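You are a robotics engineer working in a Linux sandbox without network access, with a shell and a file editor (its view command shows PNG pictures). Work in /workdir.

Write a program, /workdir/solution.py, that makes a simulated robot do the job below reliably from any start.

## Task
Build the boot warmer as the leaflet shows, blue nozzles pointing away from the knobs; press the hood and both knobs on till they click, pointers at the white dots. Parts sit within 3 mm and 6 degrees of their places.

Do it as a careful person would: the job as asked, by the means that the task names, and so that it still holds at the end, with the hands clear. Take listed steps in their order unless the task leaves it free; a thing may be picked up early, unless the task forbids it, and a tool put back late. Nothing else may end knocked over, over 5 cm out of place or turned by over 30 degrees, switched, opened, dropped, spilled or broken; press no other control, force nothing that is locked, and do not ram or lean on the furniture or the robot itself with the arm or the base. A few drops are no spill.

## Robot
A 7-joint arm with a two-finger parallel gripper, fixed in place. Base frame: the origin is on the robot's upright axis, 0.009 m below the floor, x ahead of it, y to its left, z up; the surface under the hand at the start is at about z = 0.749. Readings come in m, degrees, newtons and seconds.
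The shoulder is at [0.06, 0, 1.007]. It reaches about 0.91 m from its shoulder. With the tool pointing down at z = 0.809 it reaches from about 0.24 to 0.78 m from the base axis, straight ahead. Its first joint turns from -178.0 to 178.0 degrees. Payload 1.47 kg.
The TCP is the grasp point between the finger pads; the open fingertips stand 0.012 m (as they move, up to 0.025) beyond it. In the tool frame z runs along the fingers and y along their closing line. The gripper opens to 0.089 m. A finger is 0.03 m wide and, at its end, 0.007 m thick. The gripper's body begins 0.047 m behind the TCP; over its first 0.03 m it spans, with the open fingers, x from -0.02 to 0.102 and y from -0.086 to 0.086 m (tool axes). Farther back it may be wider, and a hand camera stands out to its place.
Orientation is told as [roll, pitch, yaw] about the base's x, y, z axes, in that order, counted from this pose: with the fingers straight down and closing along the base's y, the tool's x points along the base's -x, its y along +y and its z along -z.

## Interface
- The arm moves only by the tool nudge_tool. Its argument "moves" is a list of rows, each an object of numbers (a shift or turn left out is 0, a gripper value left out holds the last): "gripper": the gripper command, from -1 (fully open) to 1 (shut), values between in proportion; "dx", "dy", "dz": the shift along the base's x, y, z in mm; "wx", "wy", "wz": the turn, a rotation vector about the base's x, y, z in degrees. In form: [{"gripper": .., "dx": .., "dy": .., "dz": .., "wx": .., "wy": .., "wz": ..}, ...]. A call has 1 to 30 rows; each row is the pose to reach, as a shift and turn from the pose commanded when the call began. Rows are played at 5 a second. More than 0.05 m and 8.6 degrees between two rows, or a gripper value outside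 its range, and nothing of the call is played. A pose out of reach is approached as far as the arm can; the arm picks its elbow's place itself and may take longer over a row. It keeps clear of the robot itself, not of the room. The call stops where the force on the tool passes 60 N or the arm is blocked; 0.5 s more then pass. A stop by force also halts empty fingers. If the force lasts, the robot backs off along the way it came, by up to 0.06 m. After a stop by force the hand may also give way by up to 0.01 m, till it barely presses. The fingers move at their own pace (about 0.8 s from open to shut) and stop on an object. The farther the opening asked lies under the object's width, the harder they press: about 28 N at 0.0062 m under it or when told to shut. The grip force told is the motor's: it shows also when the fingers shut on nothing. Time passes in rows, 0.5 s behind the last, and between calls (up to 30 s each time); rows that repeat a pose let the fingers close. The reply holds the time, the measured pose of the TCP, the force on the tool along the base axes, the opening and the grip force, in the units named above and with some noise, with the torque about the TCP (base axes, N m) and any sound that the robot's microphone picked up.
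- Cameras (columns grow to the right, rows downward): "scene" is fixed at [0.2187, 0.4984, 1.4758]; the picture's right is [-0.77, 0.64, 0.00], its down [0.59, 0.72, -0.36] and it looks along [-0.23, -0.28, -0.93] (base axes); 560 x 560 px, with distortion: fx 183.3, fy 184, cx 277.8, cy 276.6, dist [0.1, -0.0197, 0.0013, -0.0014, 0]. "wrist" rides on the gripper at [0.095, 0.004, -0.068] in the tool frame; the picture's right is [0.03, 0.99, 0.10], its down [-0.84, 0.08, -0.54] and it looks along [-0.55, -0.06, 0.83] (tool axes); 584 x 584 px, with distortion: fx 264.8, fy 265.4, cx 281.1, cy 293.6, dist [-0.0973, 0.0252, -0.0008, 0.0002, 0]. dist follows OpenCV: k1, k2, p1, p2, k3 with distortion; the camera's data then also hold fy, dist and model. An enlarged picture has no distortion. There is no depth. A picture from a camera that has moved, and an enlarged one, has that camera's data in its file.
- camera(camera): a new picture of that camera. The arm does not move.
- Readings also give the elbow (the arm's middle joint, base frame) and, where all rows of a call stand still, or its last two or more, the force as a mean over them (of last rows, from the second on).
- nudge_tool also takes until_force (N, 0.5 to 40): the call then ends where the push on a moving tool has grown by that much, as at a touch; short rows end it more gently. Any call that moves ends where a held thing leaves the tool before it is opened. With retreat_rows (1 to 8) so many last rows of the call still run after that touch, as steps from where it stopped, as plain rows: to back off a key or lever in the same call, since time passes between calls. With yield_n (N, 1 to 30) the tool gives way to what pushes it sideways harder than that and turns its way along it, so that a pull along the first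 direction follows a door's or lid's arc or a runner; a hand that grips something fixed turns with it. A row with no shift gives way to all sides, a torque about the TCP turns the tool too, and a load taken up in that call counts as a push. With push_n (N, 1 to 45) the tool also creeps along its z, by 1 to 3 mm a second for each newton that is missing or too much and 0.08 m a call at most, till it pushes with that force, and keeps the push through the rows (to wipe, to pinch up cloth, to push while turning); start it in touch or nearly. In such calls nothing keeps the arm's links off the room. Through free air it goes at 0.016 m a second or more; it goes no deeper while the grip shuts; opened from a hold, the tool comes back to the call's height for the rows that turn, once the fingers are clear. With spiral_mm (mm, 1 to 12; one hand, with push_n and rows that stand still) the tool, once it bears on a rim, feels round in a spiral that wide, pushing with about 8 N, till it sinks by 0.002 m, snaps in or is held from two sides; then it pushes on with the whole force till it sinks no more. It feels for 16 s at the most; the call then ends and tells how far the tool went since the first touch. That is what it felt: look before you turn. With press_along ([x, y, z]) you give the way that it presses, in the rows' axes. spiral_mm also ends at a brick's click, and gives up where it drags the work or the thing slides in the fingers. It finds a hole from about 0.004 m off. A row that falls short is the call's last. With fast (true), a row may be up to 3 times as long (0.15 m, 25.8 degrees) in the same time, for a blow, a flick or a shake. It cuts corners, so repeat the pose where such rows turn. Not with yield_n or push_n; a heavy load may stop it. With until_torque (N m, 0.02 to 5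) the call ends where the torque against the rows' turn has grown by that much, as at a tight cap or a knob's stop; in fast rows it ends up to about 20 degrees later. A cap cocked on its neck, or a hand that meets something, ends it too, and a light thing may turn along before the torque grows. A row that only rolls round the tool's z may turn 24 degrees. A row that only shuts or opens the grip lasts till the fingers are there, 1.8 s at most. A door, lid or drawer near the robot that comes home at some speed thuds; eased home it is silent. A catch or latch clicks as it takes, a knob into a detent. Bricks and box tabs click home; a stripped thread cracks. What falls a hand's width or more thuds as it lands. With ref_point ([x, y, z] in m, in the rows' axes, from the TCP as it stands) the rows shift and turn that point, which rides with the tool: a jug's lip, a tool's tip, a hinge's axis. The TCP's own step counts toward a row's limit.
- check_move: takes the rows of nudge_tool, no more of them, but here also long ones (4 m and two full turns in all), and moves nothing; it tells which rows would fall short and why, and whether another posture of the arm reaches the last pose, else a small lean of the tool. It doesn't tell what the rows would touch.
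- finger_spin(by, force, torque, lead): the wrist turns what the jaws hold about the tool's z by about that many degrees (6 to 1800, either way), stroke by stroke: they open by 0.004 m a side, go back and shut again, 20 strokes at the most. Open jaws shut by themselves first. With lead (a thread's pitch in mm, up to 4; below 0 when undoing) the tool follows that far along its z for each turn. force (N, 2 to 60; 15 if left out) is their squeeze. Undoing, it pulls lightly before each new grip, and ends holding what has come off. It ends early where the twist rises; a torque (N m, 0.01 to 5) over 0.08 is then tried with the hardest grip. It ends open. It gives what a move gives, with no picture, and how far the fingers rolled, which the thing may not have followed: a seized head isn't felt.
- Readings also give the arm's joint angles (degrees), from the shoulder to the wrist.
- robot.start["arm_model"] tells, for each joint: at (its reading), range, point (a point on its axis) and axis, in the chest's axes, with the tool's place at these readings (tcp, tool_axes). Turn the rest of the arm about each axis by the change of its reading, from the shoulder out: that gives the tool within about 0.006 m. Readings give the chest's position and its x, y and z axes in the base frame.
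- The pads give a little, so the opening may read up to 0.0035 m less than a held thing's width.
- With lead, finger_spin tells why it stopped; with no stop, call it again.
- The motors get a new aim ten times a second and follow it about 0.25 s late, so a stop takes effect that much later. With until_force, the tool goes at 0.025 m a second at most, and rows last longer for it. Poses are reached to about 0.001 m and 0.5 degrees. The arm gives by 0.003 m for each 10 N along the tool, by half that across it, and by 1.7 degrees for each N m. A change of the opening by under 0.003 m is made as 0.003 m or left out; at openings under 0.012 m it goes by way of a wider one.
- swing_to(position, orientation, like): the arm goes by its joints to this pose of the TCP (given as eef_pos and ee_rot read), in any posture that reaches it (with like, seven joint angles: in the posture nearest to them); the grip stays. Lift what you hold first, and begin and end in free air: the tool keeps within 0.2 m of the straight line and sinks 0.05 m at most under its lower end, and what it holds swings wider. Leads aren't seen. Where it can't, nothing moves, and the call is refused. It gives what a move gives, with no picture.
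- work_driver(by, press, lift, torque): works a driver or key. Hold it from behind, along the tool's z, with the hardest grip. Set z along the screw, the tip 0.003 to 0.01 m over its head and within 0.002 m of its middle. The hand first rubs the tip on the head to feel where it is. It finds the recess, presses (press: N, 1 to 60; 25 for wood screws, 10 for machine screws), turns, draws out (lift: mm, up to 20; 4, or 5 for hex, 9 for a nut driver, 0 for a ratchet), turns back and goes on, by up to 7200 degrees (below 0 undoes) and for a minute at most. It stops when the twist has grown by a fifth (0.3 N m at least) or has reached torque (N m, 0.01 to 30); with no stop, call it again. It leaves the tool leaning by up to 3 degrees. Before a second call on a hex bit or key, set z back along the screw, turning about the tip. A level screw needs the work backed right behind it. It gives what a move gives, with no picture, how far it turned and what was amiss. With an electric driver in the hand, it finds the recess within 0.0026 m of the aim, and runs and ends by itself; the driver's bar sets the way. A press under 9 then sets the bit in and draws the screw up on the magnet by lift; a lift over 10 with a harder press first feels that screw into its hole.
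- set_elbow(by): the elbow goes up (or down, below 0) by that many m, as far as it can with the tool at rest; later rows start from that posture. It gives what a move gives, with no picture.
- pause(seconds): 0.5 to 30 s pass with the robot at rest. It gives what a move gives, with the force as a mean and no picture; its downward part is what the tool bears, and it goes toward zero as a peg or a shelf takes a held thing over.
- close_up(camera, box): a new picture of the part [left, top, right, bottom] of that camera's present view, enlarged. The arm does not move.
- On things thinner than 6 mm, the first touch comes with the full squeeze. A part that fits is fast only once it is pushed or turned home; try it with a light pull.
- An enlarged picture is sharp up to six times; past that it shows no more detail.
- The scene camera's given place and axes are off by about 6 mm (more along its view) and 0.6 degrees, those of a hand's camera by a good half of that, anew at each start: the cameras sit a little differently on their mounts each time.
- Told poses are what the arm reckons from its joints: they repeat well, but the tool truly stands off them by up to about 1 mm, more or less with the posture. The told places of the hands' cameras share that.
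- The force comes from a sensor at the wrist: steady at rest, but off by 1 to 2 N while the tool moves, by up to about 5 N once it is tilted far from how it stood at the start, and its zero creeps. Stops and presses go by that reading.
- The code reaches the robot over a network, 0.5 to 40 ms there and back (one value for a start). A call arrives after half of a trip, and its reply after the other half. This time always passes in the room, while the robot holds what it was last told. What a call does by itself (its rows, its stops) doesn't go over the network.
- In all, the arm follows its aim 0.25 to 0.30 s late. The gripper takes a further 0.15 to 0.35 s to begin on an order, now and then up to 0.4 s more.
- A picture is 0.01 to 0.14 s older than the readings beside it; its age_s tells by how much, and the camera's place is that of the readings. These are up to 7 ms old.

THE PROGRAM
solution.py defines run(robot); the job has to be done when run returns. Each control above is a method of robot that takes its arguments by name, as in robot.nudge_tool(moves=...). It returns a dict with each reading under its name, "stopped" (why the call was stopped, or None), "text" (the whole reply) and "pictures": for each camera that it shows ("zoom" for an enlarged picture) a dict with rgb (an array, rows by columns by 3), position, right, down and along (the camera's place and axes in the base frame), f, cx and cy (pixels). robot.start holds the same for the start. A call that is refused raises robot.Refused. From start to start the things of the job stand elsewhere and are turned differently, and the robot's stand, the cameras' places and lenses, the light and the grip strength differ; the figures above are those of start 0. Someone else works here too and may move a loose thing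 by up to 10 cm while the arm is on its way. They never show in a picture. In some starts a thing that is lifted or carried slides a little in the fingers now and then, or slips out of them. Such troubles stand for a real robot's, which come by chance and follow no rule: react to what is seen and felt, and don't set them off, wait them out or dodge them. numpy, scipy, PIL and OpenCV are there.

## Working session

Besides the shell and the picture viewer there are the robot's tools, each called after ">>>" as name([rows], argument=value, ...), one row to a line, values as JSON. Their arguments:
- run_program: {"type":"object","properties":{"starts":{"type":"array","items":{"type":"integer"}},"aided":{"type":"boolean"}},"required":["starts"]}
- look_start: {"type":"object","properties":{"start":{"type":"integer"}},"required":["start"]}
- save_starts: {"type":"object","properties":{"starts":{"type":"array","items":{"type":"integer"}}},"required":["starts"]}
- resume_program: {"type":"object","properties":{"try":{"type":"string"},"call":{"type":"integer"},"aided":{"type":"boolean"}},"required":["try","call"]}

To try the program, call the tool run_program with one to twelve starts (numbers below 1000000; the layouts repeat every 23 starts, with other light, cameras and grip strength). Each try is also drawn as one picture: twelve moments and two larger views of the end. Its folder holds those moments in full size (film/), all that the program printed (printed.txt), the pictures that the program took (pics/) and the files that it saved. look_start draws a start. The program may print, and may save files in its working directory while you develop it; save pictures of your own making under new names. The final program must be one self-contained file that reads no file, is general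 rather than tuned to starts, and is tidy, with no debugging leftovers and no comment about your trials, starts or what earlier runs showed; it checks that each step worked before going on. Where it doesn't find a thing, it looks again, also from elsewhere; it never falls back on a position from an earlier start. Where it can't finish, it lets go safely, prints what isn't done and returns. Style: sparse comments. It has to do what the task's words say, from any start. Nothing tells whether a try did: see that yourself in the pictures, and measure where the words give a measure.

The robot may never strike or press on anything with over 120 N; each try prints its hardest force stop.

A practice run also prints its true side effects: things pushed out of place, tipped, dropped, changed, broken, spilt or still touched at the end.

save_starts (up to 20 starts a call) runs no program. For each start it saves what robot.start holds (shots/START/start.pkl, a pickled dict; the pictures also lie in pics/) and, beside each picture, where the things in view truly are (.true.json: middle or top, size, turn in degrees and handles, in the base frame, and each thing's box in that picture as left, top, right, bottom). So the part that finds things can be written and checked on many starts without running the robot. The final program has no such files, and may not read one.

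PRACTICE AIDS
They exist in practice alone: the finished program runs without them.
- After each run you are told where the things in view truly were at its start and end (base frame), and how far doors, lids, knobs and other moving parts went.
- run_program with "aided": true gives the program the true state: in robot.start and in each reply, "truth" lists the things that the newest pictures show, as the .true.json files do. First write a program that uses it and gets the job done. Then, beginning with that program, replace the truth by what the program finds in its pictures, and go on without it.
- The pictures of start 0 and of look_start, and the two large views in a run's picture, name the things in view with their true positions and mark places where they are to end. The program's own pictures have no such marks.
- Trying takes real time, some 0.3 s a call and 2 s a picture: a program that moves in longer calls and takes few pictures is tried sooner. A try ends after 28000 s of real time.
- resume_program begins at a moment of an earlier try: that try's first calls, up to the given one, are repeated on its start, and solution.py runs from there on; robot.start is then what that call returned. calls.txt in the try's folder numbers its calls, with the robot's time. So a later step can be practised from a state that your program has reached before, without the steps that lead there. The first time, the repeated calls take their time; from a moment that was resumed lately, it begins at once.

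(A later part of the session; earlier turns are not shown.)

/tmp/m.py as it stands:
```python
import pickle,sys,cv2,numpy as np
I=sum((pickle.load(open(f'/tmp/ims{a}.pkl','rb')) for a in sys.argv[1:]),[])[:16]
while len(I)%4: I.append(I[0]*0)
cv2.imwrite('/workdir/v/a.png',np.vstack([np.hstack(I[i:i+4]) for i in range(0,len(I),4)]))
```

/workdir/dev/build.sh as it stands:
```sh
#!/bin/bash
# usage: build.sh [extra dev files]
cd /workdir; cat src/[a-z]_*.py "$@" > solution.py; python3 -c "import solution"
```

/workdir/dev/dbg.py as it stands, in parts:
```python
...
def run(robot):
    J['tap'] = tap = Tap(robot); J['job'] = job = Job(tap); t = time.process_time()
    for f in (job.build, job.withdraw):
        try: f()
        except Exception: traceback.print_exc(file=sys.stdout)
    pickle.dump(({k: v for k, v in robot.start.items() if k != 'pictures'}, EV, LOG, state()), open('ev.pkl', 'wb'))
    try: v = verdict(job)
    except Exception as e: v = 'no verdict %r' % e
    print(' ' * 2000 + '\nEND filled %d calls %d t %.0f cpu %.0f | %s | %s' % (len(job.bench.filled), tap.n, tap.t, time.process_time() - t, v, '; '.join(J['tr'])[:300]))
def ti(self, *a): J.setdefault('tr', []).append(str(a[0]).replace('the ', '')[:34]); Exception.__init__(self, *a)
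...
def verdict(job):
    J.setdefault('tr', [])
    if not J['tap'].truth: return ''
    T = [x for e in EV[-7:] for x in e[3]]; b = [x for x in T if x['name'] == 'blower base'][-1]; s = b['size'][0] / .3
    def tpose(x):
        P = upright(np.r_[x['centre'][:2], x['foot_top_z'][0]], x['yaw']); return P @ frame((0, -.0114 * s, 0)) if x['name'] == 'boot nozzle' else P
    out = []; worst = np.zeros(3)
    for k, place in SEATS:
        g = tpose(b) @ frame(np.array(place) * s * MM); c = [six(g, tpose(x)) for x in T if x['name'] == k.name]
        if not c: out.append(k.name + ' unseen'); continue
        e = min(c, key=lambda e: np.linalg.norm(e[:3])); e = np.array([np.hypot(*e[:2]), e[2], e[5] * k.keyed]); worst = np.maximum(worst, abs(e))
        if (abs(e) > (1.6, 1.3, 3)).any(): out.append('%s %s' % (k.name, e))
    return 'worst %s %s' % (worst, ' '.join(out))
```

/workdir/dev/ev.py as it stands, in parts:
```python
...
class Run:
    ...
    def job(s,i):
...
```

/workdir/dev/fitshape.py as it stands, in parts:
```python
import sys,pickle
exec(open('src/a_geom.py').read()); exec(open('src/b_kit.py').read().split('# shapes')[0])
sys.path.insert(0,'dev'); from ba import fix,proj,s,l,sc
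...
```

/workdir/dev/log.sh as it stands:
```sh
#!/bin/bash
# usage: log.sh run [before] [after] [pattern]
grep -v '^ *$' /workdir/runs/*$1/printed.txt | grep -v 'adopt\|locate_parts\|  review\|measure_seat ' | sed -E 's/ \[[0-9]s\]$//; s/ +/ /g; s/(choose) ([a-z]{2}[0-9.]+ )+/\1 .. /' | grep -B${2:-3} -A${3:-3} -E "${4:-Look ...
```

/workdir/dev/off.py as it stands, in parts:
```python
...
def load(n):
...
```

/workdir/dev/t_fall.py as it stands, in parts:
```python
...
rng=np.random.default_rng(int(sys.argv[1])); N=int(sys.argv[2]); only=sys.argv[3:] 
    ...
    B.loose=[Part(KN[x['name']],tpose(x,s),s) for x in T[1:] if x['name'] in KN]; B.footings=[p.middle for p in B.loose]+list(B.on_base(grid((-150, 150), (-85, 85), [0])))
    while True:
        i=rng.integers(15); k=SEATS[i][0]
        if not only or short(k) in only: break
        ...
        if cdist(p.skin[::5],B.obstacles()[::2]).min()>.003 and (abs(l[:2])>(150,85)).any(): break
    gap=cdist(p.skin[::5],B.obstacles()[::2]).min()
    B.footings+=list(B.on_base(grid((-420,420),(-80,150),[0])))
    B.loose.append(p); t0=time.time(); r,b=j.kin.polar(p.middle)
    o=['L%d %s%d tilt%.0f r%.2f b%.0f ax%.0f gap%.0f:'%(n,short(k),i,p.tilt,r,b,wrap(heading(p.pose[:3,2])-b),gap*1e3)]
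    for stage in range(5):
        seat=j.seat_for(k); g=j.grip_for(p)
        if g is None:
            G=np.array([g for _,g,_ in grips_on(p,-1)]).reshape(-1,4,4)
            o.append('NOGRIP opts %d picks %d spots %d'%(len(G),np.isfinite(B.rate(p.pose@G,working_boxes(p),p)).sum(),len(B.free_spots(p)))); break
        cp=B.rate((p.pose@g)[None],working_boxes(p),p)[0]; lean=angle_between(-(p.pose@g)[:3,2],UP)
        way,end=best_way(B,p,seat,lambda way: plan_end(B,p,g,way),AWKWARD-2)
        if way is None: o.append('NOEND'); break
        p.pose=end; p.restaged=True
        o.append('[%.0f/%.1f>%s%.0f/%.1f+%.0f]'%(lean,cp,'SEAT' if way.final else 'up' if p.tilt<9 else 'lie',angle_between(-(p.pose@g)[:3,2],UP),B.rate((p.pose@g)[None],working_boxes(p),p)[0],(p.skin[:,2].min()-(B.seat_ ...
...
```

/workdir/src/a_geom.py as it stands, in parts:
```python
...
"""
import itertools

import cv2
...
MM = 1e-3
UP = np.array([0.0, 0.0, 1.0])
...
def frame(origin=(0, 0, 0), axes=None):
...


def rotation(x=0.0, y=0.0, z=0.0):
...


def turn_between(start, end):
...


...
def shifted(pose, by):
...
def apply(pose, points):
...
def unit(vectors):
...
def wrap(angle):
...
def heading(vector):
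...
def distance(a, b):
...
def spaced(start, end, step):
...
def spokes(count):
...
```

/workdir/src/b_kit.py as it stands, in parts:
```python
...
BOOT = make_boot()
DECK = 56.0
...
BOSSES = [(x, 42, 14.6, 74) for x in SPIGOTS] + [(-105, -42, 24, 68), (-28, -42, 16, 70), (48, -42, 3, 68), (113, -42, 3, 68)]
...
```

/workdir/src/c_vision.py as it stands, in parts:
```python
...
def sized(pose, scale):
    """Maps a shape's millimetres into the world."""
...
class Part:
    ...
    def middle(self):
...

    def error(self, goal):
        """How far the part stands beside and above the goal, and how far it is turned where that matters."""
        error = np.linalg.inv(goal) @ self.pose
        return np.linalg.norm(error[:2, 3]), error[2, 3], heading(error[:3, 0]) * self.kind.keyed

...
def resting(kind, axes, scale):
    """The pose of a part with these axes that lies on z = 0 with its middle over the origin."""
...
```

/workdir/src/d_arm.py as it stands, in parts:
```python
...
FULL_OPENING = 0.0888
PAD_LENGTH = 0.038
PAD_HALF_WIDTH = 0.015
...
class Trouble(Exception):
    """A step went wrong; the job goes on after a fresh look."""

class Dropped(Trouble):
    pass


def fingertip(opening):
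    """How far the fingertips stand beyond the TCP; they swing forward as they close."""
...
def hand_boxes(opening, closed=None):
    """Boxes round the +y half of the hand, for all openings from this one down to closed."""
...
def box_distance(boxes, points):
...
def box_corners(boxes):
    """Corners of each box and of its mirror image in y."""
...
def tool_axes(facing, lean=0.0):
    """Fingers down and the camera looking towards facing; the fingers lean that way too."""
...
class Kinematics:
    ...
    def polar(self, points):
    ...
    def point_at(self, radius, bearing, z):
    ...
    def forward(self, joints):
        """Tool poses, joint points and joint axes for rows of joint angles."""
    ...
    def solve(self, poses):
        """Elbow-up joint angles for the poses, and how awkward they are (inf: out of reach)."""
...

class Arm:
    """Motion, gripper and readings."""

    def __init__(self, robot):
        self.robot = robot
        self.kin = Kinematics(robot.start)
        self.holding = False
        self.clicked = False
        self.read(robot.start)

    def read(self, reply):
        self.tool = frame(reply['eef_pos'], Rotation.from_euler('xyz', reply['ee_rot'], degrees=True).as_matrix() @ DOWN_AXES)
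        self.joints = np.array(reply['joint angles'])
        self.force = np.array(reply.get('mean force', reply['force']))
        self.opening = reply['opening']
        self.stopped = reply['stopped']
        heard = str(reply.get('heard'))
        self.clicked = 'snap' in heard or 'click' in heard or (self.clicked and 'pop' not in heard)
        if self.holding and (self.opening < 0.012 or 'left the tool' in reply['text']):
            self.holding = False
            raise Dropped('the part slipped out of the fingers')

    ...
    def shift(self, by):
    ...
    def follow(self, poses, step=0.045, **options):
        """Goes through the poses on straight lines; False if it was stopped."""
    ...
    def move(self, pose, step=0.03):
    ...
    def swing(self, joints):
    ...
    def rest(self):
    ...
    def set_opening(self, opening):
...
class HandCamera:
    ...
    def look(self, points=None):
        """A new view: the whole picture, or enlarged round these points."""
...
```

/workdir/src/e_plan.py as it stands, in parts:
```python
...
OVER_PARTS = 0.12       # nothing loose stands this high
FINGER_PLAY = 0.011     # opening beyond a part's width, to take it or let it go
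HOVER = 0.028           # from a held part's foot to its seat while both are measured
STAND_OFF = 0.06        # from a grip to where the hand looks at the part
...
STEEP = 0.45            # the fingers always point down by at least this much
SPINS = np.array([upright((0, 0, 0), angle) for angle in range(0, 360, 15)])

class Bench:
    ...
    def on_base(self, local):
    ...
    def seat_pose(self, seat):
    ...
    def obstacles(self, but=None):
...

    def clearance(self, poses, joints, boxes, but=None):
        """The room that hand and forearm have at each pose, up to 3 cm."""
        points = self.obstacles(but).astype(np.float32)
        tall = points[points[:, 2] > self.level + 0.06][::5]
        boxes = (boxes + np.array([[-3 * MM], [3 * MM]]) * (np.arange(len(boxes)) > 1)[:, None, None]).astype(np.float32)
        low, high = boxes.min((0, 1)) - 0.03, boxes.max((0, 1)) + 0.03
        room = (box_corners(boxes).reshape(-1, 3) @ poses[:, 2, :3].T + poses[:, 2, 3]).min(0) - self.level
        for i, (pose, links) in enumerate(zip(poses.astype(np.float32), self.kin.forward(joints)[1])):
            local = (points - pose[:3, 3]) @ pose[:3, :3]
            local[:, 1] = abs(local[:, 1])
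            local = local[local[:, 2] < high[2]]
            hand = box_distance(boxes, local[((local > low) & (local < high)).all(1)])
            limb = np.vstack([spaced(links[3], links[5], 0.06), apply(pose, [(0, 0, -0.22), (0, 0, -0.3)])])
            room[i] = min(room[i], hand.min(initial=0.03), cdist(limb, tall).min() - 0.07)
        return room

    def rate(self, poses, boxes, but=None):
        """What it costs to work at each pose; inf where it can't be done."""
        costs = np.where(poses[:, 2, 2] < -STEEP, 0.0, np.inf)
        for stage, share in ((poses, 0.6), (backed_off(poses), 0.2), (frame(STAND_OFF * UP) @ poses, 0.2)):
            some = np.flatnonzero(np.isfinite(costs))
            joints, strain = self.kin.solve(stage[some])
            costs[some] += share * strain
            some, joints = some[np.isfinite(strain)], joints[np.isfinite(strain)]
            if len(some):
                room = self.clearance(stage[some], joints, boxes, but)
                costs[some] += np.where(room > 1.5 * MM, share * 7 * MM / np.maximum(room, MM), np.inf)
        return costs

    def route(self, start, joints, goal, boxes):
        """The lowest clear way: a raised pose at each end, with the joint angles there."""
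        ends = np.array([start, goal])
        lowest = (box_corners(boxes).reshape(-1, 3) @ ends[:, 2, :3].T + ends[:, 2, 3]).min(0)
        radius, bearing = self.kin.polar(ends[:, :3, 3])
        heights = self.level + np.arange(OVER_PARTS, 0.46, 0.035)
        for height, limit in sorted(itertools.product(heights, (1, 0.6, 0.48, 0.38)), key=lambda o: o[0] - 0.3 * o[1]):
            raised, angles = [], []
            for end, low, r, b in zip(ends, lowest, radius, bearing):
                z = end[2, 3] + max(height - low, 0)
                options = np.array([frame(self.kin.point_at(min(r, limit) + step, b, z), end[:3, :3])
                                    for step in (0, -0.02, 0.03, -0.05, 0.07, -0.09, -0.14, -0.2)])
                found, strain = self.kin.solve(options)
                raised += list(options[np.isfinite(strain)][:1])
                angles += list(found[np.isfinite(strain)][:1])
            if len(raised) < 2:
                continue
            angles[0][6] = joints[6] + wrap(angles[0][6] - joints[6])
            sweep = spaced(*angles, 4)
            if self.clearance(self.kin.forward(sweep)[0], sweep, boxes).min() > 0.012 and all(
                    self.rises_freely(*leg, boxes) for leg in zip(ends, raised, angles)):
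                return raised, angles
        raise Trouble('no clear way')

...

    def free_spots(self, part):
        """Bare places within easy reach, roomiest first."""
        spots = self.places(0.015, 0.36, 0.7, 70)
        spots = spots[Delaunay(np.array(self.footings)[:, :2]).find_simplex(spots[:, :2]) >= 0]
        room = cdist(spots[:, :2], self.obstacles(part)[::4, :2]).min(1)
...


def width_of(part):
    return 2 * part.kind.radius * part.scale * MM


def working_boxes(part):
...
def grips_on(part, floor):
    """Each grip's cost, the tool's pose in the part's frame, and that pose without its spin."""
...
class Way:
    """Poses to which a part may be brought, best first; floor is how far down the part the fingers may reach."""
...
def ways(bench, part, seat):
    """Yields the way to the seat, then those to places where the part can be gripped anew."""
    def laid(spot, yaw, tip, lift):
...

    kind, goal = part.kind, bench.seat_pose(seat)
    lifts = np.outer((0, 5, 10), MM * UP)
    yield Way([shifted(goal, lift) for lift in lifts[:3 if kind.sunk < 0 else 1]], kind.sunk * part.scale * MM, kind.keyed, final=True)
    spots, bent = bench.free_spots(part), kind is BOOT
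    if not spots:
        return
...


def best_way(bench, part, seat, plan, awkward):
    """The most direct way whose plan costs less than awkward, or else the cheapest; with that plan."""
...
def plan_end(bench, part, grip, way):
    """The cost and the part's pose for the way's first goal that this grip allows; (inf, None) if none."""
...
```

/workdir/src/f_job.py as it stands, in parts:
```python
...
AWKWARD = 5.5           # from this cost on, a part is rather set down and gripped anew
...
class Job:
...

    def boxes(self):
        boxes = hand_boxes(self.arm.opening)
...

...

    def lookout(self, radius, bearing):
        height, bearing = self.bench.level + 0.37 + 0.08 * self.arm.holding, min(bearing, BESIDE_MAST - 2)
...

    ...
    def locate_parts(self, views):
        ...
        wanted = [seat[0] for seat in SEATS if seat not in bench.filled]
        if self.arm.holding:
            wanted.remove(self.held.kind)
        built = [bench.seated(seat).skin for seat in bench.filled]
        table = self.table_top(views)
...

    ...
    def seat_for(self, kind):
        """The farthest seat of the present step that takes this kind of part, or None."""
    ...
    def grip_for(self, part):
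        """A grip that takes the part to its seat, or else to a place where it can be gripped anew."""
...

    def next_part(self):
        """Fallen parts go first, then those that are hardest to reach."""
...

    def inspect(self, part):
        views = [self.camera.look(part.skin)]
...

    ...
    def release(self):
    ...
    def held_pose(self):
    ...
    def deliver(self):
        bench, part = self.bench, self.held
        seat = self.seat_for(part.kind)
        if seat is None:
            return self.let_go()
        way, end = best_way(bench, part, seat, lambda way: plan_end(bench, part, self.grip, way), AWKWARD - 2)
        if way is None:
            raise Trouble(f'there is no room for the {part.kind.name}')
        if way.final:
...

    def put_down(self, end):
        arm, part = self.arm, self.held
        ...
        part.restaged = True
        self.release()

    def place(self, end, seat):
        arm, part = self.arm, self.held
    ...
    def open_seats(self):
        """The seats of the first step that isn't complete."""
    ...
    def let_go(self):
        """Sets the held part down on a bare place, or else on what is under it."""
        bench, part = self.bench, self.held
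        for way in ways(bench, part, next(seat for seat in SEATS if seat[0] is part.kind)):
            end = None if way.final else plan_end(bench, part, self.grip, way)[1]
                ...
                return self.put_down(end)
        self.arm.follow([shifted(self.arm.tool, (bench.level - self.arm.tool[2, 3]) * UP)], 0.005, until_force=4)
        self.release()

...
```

```bash
cd /workdir && python3 - <<'E'
p='src/e_plan.py'; s=open(p).read()
old=s[s.index("    def clearance("):s.index("    def rate(")]
s=s.replace(old,'''    def clearance(self, poses, joints, boxes, but=None, load=NO_LOAD):
        """The room, up to 3 cm, that hand, forearm and load (points in the tool's frame) have at each pose."""
        points = self.obstacles(but).astype(np.float32)
        tall = points[points[:, 2] > self.level + 0.06][::5]
        boxes = (boxes + np.array([[-3 * MM], [3 * MM]]) * (np.arange(len(boxes)) > 1)[:, None, None]).astype(np.float32)
        low, high = boxes.min((0, 1)) - 0.03, boxes.max((0, 1)) + 0.03
        room = lowest(poses, boxes, load) - self.level
        tree = KDTree(points) if len(load) else None
        for i, (pose, links) in enumerate(zip(poses.astype(np.float32), self.kin.forward(joints)[1])):
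            local = (points - pose[:3, 3]) @ pose[:3, :3]
            local[:, 1] = abs(local[:, 1])
            local = local[local[:, 2] < high[2]]
            hand = box_distance(boxes, local[((local > low) & (local < high)).all(1)])
            limb = np.vstack([spaced(links[3], links[5], 0.06), apply(pose, [(0, 0, -0.22), (0, 0, -0.3)])])
            room[i] = min(room[i], hand.min(initial=0.03), cdist(limb, tall).min() - 0.07)
            if tree:
                room[i] = min(room[i], tree.query(apply(pose, load), distance_upper_bound=0.04)[0].min() - 4 * MM)
        return room

''')
old=s[s.index("    def route("):s.index("    def free_spots(")]
s=s.replace(old,'''    def route(self, start, joints, goal, boxes, load):
        """The lowest clear way: for each end the poses that lead up from it, and the joint angles at their top."""
        heights = self.level + np.arange(OVER_PARTS, 0.46, 0.035)
        spans = {(0, 1): 0, (0, 0.6): 0.12, (0.46, 0.6): 0.14, (0, 0.48): 0.16, (0, 0.38): 0.19}
        options = sorted(itertools.product(heights, spans), key=lambda option: option[0] + spans[option[1]])
        for margin, (height, span) in itertools.product((0.012, 0.003), options):
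            legs = [self.ascent(end, height, span, margin, boxes, load) for end in (start, goal)]
            if all(legs):
                (up, first), (down, last) = legs
                first[6] = joints[6] + wrap(first[6] - joints[6])
                sweep = spaced(first, last, 2)
                if self.clearance(self.kin.forward(sweep)[0], sweep, boxes, load=load).min() > margin:
                    return up, (first, last), down[::-1]
        raise NoWay('there is no clear way')

    def ascent(self, end, height, span, margin, boxes, load):
        """Poses that lift the hand above this height and into this span of radii, and the last joint angles; or None."""
        radius, bearing = self.kin.polar(end[:3, 3])
        rise = max(height - lowest(end[None], boxes, load)[0], 0)
        tops = [frame(self.kin.point_at(np.clip(radius, *span) + step, bearing, end[2, 3] + rise), end[:3, :3])
                for step in (0, -0.02, 0.03, -0.05, 0.07, -0.09, -0.14, -0.2)]
        corners = [shifted(end, rise * share * UP) for share in (1, 0.7, 0.4, 0)]
        for top, joints in itertools.islice(self.kin.reachable(tops), 1):
            for corner, _ in self.kin.reachable(corners):
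                points = np.r_[spaced(end[:3, 3], corner[:3, 3], 0.012), spaced(corner[:3, 3], top[:3, 3], 0.012)]
                poses = np.array([frame(point, end[:3, :3]) for point in points])
                room = self.clearance(poses, np.tile(joints, (len(poses), 1)), boxes, load=load)
                if room.min() > min(room[0] - 2 * MM, margin):
                    return [corner] * bool(min(distance(corner, end), distance(corner, top)) > 0.005) + [top], joints
        return None

    def over_table(self, points):
        return Delaunay(np.array(self.footings)[:, :2]).find_simplex(points[..., :2]) >= 0

''')
s=s.replace("spots = spots[Delaunay(np.array(self.footings)[:, :2]).find_simplex(spots[:, :2]) >= 0]","spots = spots[self.over_table(spots)]")
s=s.replace('''def width_of(part):''','''def lowest(poses, boxes, load):
    return (np.r_[box_corners(boxes).reshape(-1, 3), load] @ poses[:, 2, :3].T + poses[:, 2, 3]).min(0)


def width_of(part):''')
s=s.replace("SPINS = np.array","NO_LOAD = np.zeros((0, 3))\nSPINS = np.array")
s+='''def plan_shove(bench, part):
    """Where the shut fingers start, and how they move, to push a part to where it can be gripped; or None."""
    grips = np.array([grip for _, grip, _ in grips_on(part, -1)]).reshape(-1, 4, 4)
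    grips = grips[::len(grips) // 40 + 1]
    others = bench.obstacles(part)
    others = others[(others[:, 2] < part.skin[:, 2].max()) & (others[:, 2] > part.skin[:, 2].min() + 3 * MM)]
    options = []
    for way in spokes(24) @ bench.base[:3, :3].T:
        starts, costs = pushing_poses(bench, part, way)
        for step in range(1, 21):
            by = way * step * 0.01
            moved = Part(part.kind, shifted(part.pose, by), part.scale)
            if moved.holds(others).any() or not len(starts):
                break
            if step % 2 == 0:
                costs = np.maximum(costs, bench.rate(frame(by) @ starts, hand_boxes(0), part))
                starts, costs = starts[np.isfinite(costs)], costs[np.isfinite(costs)]
            if step % 4 == 0 and len(starts) and bench.over_table(moved.middle):
                after = min(bench.rate(moved.pose @ grips, working_boxes(part), part).min(initial=9), 9)
                room = min(cdist(moved.skin[::9], others).min(), 0.04)
                options.append((after + 0.3 * costs.min() + 0.08 * step - 30 * room, starts[costs.argmin()], by))
    return min(options, key=lambda option: option[0])[1:] if options else None


def pushing_poses(bench, part, way):
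    """The best few poses in which the shut fingers stand just behind the part, and their costs."""
    boxes, skin, poses = hand_boxes(0), part.skin[::5], []
    centre = skin.mean(0)
    outward = rotation(z=bench.kin.polar(centre)[1])
    leans = [outward @ rotation(x=x, y=y) @ outward.T for x, y in ((0, 0), (0, -25), (0, -50), (0, 20), (25, 0), (-25, 0))]
    for z, turn, lean in itertools.product((skin[:, 2].min() + 0.005, centre[2]), range(0, 360, 45), leans):
        pose = frame(centre, lean @ tool_axes(heading(way) + turn)) @ frame(-fingertip(0) * UP)
        pose = shifted(pose, (z - lowest(pose[None], boxes, NO_LOAD)[0]) * UP)
        for _ in range(20):
            local = apply(np.linalg.inv(pose), skin)
            gap = box_distance(boxes, np.c_[local[:, 0], abs(local[:, 1]), local[:, 2]]).min()
            if gap > 4 * MM and (centre - apply(pose, fingertip(0) * UP)) @ way > 0.015:
                poses.append(pose)
                break
            pose = shifted(pose, -way * 0.004)
    poses = np.reshape(poses, (-1, 4, 4))
    costs = bench.rate(poses, boxes) + 3 * (1 + poses[:, 2, 2]) + 50 * (lowest(poses, boxes, NO_LOAD) - skin[:, 2].min())
    best = [i for i in np.argsort(costs)[:10] if costs[i] < np.inf]
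    return poses[best], costs[best]


'''
open(p,'w').write(s)

p='src/c_vision.py'; s=open(p).read()
s=s.replace('''    def error(self, goal):''','''    def holds(self, points):
        """Which of the points lie well inside the part."""
        shape = self.kind.shape
        local = apply(np.linalg.inv(sized(self.pose, self.scale)), points)
        inside = np.linalg.norm(local - self.kind.middle, axis=1) < 60
        rays = local[inside, None] - shape.centres[2:-2]
        inside[inside] = ((abs((rays * shape.axes[2:-2]).sum(2)) < 1.5) & (np.linalg.norm(rays, axis=2) < shape.radii[2:-2] - 3)).any(1)
        return inside

    def error(self, goal):''')
open(p,'w').write(s)

p='src/d_arm.py'; s=open(p).read()
s=s.replace('''class Dropped(Trouble):
    pass
''','''class NoWay(Trouble):
    pass
''')
s=s.replace('''            self.holding = False
            raise Dropped('the part slipped out of the fingers')
''','''            self.holding = False
            self.set_opening(FULL_OPENING)
            self.rest()
            raise Trouble('the part slipped out of the fingers')
''')
s=s.replace('''            self.holding = False
            self.set_opening(FULL_OPENING)
''','''            self.set_opening(before + FINGER_PLAY)
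''')
s=s.replace("        self.opening = reply['opening']\n","        before, self.opening = self.opening, reply['opening']\n")
s=s.replace("        self.clicked = False\n        self.read(","        self.clicked = False\n        self.opening = FULL_OPENING\n        self.read(")
s=s.replace("PAD_LENGTH = 0.038","FINGER_PLAY = 0.011     # opening beyond a part's width, to take it or let it go\nPAD_LENGTH = 0.038")
s=s.replace('''

class Arm:''','''
    def reachable(self, poses):
        return [(pose, joints) for pose, joints, strain in zip(poses, *self.solve(poses)) if np.isfinite(strain)]


class Arm:''')
open(p,'w').write(s)
p='src/e_plan.py'; s=open(p).read()
s=s.replace("FINGER_PLAY = 0.011     # opening beyond a part's width, to take it or let it go\n","")
open(p,'w').write(s)

p='src/f_job.py'; s=open(p).read()
old=s[s.index("    def boxes(self):"):s.index("    def lookout(")]
s=s.replace(old,'''    def load(self):
        if not self.arm.holding:
            return NO_LOAD
        return apply(sized(np.linalg.inv(self.grip), self.held.scale), self.held.kind.skin[::3])

    def travel(self, goal):
        arm = self.arm
        if np.linalg.norm((arm.tool - goal)[:2, 3]) > 0.012 or np.linalg.norm(turn_between(arm.tool, goal)) > 6:
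            up, joints, (over, *down) = self.bench.route(arm.tool, arm.joints, goal, hand_boxes(arm.opening), self.load())
            for pose in up:
                arm.move(pose)
            if arm.holding:
                arm.follow([*self.kin.forward(spaced(*joints, 7)[1:-1])[0], over], 0.03)
            else:
                arm.swing(joints[1])
            if distance(arm.tool, over) > 0.02:
                raise Trouble('the arm was held up on its way')
            for pose in down:
                arm.move(pose)
        arm.move(goal)
        arm.rest()

    def views_from(self, poses, points=None):
        """Yields a view from each of the poses that can be reached."""
        for pose, joints in self.kin.reachable(list(poses)):
            if self.bench.clearance(pose[None], joints[None], hand_boxes(self.arm.opening), load=self.load())[0] > 0.025:
                with contextlib.suppress(NoWay):
                    self.travel(pose)
                    yield self.camera.look(points)

''')
old=s[s.index("    def next_part(self):"):s.index("    def inspect(")]
s=s.replace(old,'''    def due_parts(self):
        """The parts for the present step: fallen ones first, then those that are hardest to reach."""
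        parts = [part for part in self.bench.loose if self.seat_for(part.kind)]
        return sorted(parts, key=lambda part: -(part.tilt // 20) - 20 * part.pose[2, 3] - self.kin.polar(part.middle)[0])

    def next_part(self):
        for part in self.due_parts():
            grip = self.grip_for(part)
            if grip is not None:
                return part, grip
        for part in self.due_parts():
            push = plan_shove(self.bench, part)
            if push:
                self.shove(part, *push)
                raise Trouble(f'the {part.kind.name} had to be pushed into the open')
        raise Trouble(f'found no {self.open_seats()[0][0].name} that can be taken')

    def shove(self, part, start, by):
        arm = self.arm
        arm.set_opening(0)
        self.travel(shifted(start, STAND_OFF * UP))
        if arm.follow([start], 0.005, until_force=6):
            arm.follow([shifted(start, by)], 0.005, until_force=8)
            part.pose = shifted(part.pose, (arm.tool - start)[:3, 3])
            arm.shift(-0.004 * unit(by))
        arm.move(shifted(arm.tool, STAND_OFF * UP), 0.012)

''')
open(p,'w').write(s)
p='src/a_geom.py'; s=open(p).read()
s=s.replace("import itertools\n","import contextlib\nimport itertools\n")
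open(p,'w').write(s)

p='dev/t_fall.py'; s=open(p).read()
old=s[s.index("    while True:\n        p=Part(k,shifted"):s.index("    gap=cdist")]
s=s.replace(old,'''    mode=rng.integers(3)
    while True:
        q=P[rng.integers(len(P))] if mode<2 else B.on_base((rng.uniform(-140,140),rng.uniform(-75,75),DECK))
        yaw=rng.uniform(0,360) if mode!=1 else heading(B.base[:3,0])+90*rng.integers(4)+rng.normal()*3
        p=Part(k,shifted(resting(k,rotation(z=yaw)@a@rotation(z=0 if k is BOOT else rng.uniform(0,360)),s),q),s)
        def hit():
            l=apply(np.linalg.inv(sized(B.base,s)),p.skin)
            return ((abs(l[:,:2])<(150,85)).all(1)&(l[:,2]<55)).any() or any(((np.hypot(l[:,0]-x,l[:,1]-y)<r)&(l[:,2]<t)).any() for x,y,r,t in BOSSES) or any(cdist(p.skin,o.skin).min()<.002 for o in B.parts() if np.linalg.norm(o.middle-p.middle)<.12) or p.holds(B.obstacles()).any()
        if hit(): continue
        if mode==2: break
        u=unit(np.cross(p.pose[:3,2]+rng.normal(size=3)*.01,UP))*.002
        for _ in range(40):
            p.pose=shifted(p.pose,u)
            if hit(): p.pose=shifted(p.pose,-u); break
        else: continue
        break
''')
s=s.replace("        if g is None:\n","        if g is None:\n            push=plan_shove(B,p)\n            if push:\n                p.pose=shifted(p.pose,push[1]); o.append('push%.0f'%(np.linalg.norm(push[1])*1e3))\n                if (abs(apply(np.linalg.inv(sized(B.base,s)),p.middle)[:2])>(150,85)).any() and p.middle[2]>B.level+.05: p.pose=shifted(p.pose,unit(push[1])*.05+(B.level-p.skin[:,2].min())*UP); o.append('off')\n                continue\n")
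s=s.replace("o=['L%d %s%d tilt","o=['m%d'%mode+'L%d %s%d tilt")
open(p,'w').write(s)
E
cat > /tmp/a.py <<'E'
exec(open('/workdir/dev/ev.py').read())
R=Run('015_start62'); j=R.job(None); b=j.bench; a=j.arm; p=j.held
way,end=best_way(b,p,j.seat_for(p.kind),lambda w: plan_end(b,p,j.grip,w),3.5); t=time.time()
r=b.route(a.tool,a.joints,shifted(end@j.grip,.046*UP),hand_boxes(a.opening),j.load()); print(way.final,[x[:3,3] for x in r[0]],r[1],[x[:3,3] for x in r[2]],time.time()-t)
E
python3 /tmp/a.py; rm /tmp/ims*; (python3 dev/t_fall.py 6 16 > /tmp/o1 & python3 dev/t_fall.py 7 16  > /tmp/o2; wait; cat /tmp/o1 /tmp/o2 | sed -E 's/\[[^>]*>([a-zA-Z]+)[^]]*\]/\1/g')
```

```text
True [array([0.74, 0.26, 0.92])] (array([ 29.7 ,  55.44,  -0.39,  46.55, -29.93,  72.79, -95.47]), array([-20.54,  -9.86,   0.1 , 129.29,  26.36,  37.72, 129.35])) [array([ 0.55, -0.14,  1.01])] 0.1900923252105713
m1L10 pi8 tilt180 r0.46 b85 ax130 gap2: lie SEAT 7s
m1L4 he4 tilt180 r0.53 b37 ax-14 gap6: NOGRIP opts 432 picks 0 spots 4 11s
m1L1 ti3 tilt90 r0.43 b23 ax94 gap4: push80 lie SEAT 13s
m1L4 fi0 tilt90 r0.72 b24 ax-95 gap9: NOGRIP opts 82 picks 0 spots 4 8s
m0L8 ho1 tilt90 r0.41 b31 ax-9 gap4: SEAT 1s
m2L2 ti3 tilt90 r0.49 b15 ax27 gap2: lie SEAT 7s
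m0L19 pi5 tilt180 r0.63 b20 ax33 gap4: lie SEAT 8s
m1L9 ho1 tilt180 r0.76 b83 ax-30 gap3: lie SEAT 7s
m2L15 pi5 tilt90 r0.52 b35 ax-89 gap1: SEAT 1s
m0L2 fi0 tilt90 r0.52 b-15 ax131 gap4: push40 lie SEAT 22s
m2L0 ho1 tilt90 r0.53 b55 ax-122 gap4: SEAT 1s
m0L20 pi7 tilt180 r0.54 b45 ax-132 gap2: lie SEAT 8s
m2L19 bo13 tilt92 r0.50 b31 ax-95 gap1: up SEAT 4s
m1L1 pi12 tilt180 r0.42 b34 ax-92 gap3: lie SEAT 8s
m2L15 ho1 tilt180 r0.51 b32 ax-15 gap2: lie SEAT 7s
m2L3 bo14 tilt92 r0.66 b75 ax10 gap1: lie SEAT 6s
m2L21 gl9 tilt96 r0.62 b41 ax-71 gap2: push120 off lie SEAT 22s
m1L20 sc2 tilt90 r0.29 b21 ax-12 gap4: push40 lie SEAT 13s
m0L5 ho1 tilt90 r0.54 b-19 ax-65 gap3: push80 SEAT 18s
m2L6 gl9 tilt96 r0.70 b41 ax173 gap3: lie SEAT 5s
m0L2 fi0 tilt90 r0.64 b29 ax-95 gap1: push80 SEAT 14s
m0L14 he4 tilt90 r0.67 b-81 ax-97 gap3: push80 lie SEAT 10s
m2L17 ho1 tilt180 r0.54 b54 ax12 gap4: lie SEAT 7s
m0L10 gl9 tilt96 r0.62 b28 ax144 gap3: lie SEAT 5s
m2L5 pi5 tilt90 r0.54 b7 ax-8 gap1: SEAT 1s
m1L7 bo13 tilt92 r0.53 b56 ax-159 gap4: lie SEAT 7s
m1L22 pi8 tilt90 r0.63 b52 ax-82 gap5: NOGRIP opts 82 picks 0 spots 4 16s
m1L22 he4 tilt90 r0.43 b45 ax103 gap5: push40 push40 NOGRIP opts 44 picks 0 spots 4 25s
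m1L14 bo13 tilt92 r0.62 b-67 ax-160 gap2: lie SEAT 5s
m0L9 pi12 tilt90 r0.76 b36 ax133 gap5: push40 lie SEAT 17s
m0L4 sc2 tilt180 r0.53 b33 ax134 gap3: NOGRIP opts 432 picks 0 spots 4 9s
m1L17 gl10 tilt96 r0.45 b56 ax82 gap4: push200 SEAT 13s
```

```bash
cd /workdir && python3 /tmp/m.py 6 7 && dev/build.sh dev/dbg.py && grep -c '' solution.py
```

```text
1937
```

View /workdir/v/a.png

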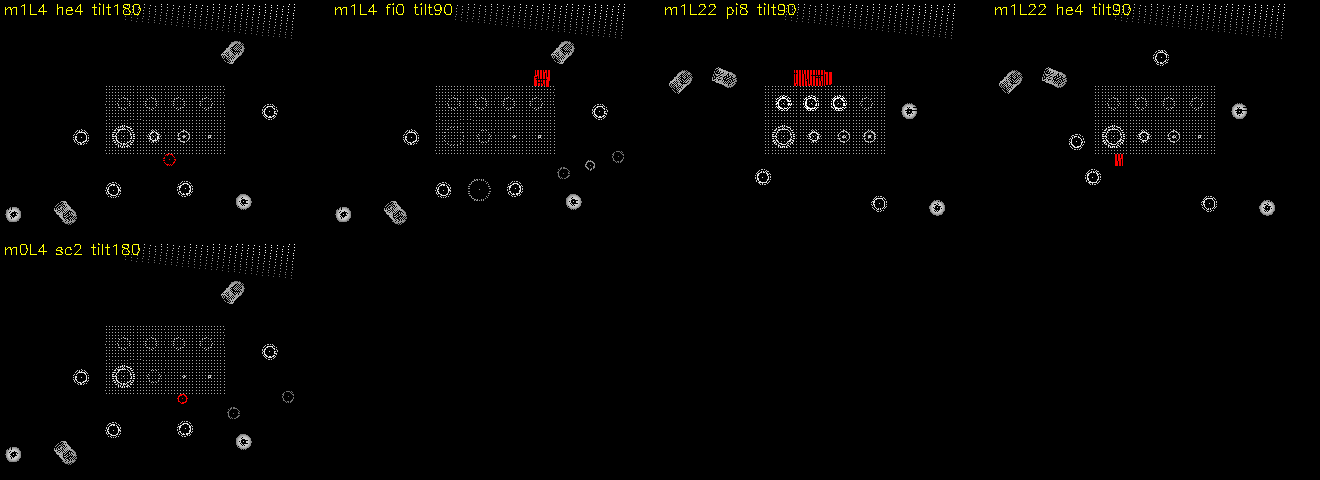

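```bash
cd /workdir && python3 - <<'E'
p='src/e_plan.py'; s=open(p).read()
s=s.replace('''"""Yields the way to the seat, then those to places where the part can be gripped anew."""''','''"""Yields the way to the seat, if there is one, then those to places where the part can be gripped anew."""''')
s=s.replace('''    kind, goal = part.kind, bench.seat_pose(seat)
    lifts = np.outer((0, 5, 10), MM * UP)
    yield Way([shifted(goal, lift) for lift in lifts[:3 if kind.sunk < 0 else 1]], kind.sunk * part.scale * MM, kind.keyed, final=True)
''','''    kind, goal = part.kind, bench.seat_pose(seat) if seat else bench.base
    lifts = np.outer((0, 5, 10), MM * UP)
    if seat:
        goals = [shifted(goal, lift) for lift in lifts] if kind.sunk < 0 else [goal]
        yield Way(goals, kind.sunk * part.scale * MM, kind.keyed, final=True)
''')
s=s.replace('''"""Where the shut fingers start, and how they move, to push a part to where it can be gripped; or None."""''','''"""The cost, start and stroke of the best push with shut fingers towards a place where the part can be gripped."""''')
s=s.replace('''                after = min(bench.rate(moved.pose @ grips, working_boxes(part), part).min(initial=9), 9)
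''','''                after = bench.rate(moved.pose @ grips, working_boxes(part), part).min(initial=NO_GRIP_YET)
''')
s=s.replace("options.append((after + 0.3 * costs.min() + 0.08 * step - 30 * room,","options.append((after + 0.3 * costs.min() + 0.08 * step + 30 * (0.04 - room),")
s=s.replace("    return min(options, key=lambda option: option[0])[1:] if options else None","    return min(options, key=lambda option: option[0], default=(np.inf, None, None))")
s=s.replace("NO_LOAD = ","NO_GRIP_YET = 9.0       # the cost of a push after which the part still can't be gripped\nNO_LOAD = ",1)
s=s.replace('''    poses = np.reshape(poses, (-1, 4, 4))
    costs = bench.rate(poses, boxes) + 3 * (1 + poses[:, 2, 2]) + 50 * (lowest(poses, boxes, NO_LOAD) - skin[:, 2].min())
''','''    poses = np.reshape([shifted(pose, aside * np.cross(UP, way)) for aside in (0, 0.008, -0.008) for pose in poses], (-1, 4, 4))
    costs = bench.rate(poses, boxes) + 3 * (1 + poses[:, 2, 2]) + 50 * (lowest(poses, boxes, NO_LOAD) - skin[:, 2].min())
    costs[len(costs) // 3:] += 1
''')
open(p,'w').write(s)

p='src/f_job.py'; s=open(p).read()
old=s[s.index("    def next_part(self):"):s.index("    def shove(")]
s=s.replace(old,'''    def next_part(self):
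        """A part to take and its grip: one that is due, or else one that is in the way of such a part."""
        def first(parts):
            return next(((part, grip) for part, grip in zip(parts, map(self.grip_for, parts)) if grip is not None), None)

        found = first(self.due_parts())
        for part in self.due_parts():
            if found:
                break
            cost, start, by = plan_shove(self.bench, part)
            if cost > NO_GRIP_YET:
                near = [other for other in self.bench.loose if 0 < distance(other.pose, part.pose) < 0.2 and not other.restaged]
                found = first(sorted(near, key=lambda other: distance(other.pose, part.pose)))
            if start is not None and not found:
                self.shove(part, start, by)
                raise Trouble(f'the {part.kind.name} had to be pushed into the open')
        if not found:
            raise Trouble(f'found no {self.open_seats()[0][0].name} that can be taken')
        return found

''')
s=s.replace('''        if seat is None:
            return self.let_go()
''','')
old=s[s.index("        for way in ways(bench, part, next(seat"):s.index("        self.arm.follow([shifted(self.arm.tool, (bench.level")]
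s=s.replace(old,'''        way, end = best_way(bench, part, None, lambda way: plan_end(bench, part, self.grip, way), AWKWARD)
        with contextlib.suppress(NoWay):
            if way:
                return self.put_down(end)
''')
old=s[s.index("        if way is None:\n            raise Trouble(f'there is no room for the"):s.index("    def put_down")]
s=s.replace(old,'''        with contextlib.suppress(NoWay):
            if way:
                return self.place(end, seat) if way.final else self.put_down(end)
        self.let_go()
        raise Trouble(f'there was no room for the {part.kind.name}')

''')
s=s.replace('''        bench, part = self.bench, self.held
        way, end = best_way(bench, part, None''','''        bench, part = self.bench, self.held
        if not self.arm.holding:
            return None
        way, end = best_way(bench, part, None''')
s=s.replace("                if self.arm.holding:\n                    self.let_go()\n","                self.let_go()\n")
s=s.replace("        self.release()\n\n    def withdraw","        return self.release()\n\n    def withdraw")
open(p,'w').write(s)
E
cat > dev/x_drop.py <<'E'


# ---- practice only: open the fingers at a random moment of a carry
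_nudge = Arm.nudge
DR = {'rng': None, 'at': None}
def nudge(self, rows, **o):
    if DR['rng'] is None: DR['rng'] = np.random.default_rng(int(self.robot.start['pictures']['wrist']['rgb'].sum()))
    if not self.holding: DR['at'] = None
    elif DR['at'] is None: DR['at'] = DR['rng'].uniform(3, 32) if DR['rng'].random() < .38 else 1e9
    if self.holding and not o:
        DR['at'] -= len(rows)
        if DR['at'] < 0:
            rows = rows[:int(len(rows) + DR['at']) + 1]; rows[-1] = dict(rows[-1], gripper=float(1 - 2 * (self.opening + .012) / FULL_OPENING)); rows.append(rows[-1]); self.holding = False
            _nudge(self, rows); p = J['job'].held_pose(); b = J['job'].bench
            print('FORCED', J['job'].held.kind.name, (apply(np.linalg.inv(b.base), p[:3, 3]) * 1e3).round()); raise Trouble('D')
    _nudge(self, rows, **o)
Arm.nudge = nudge
E
sed -i "s/push=plan_shove(B,p)$/push=plan_shove(B,p); o.append('c%.0f'%push[0]); push=push[1] is not None and push[1:]/" dev/t_fall.py
sed -i 's/(abs(e) > (1.6, 1.3, 3))/(abs(e) > (2.4, 2, 3))/' dev/dbg.py
dev/build.sh dev/dbg.py dev/x_drop.py; sed -i "s/print(' ' \* 2000/print(' ' * 2500/" dev/dbg.py;  dev/build.sh dev/dbg.py dev/x_drop.py; python3 dev/t_fall.py 7 11 | tail -1
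```

```text
m1L22 pi8 tilt90 r0.63 b52 ax-82 gap5: cinf NOGRIP opts 82 picks 0 spots 4 29s
```

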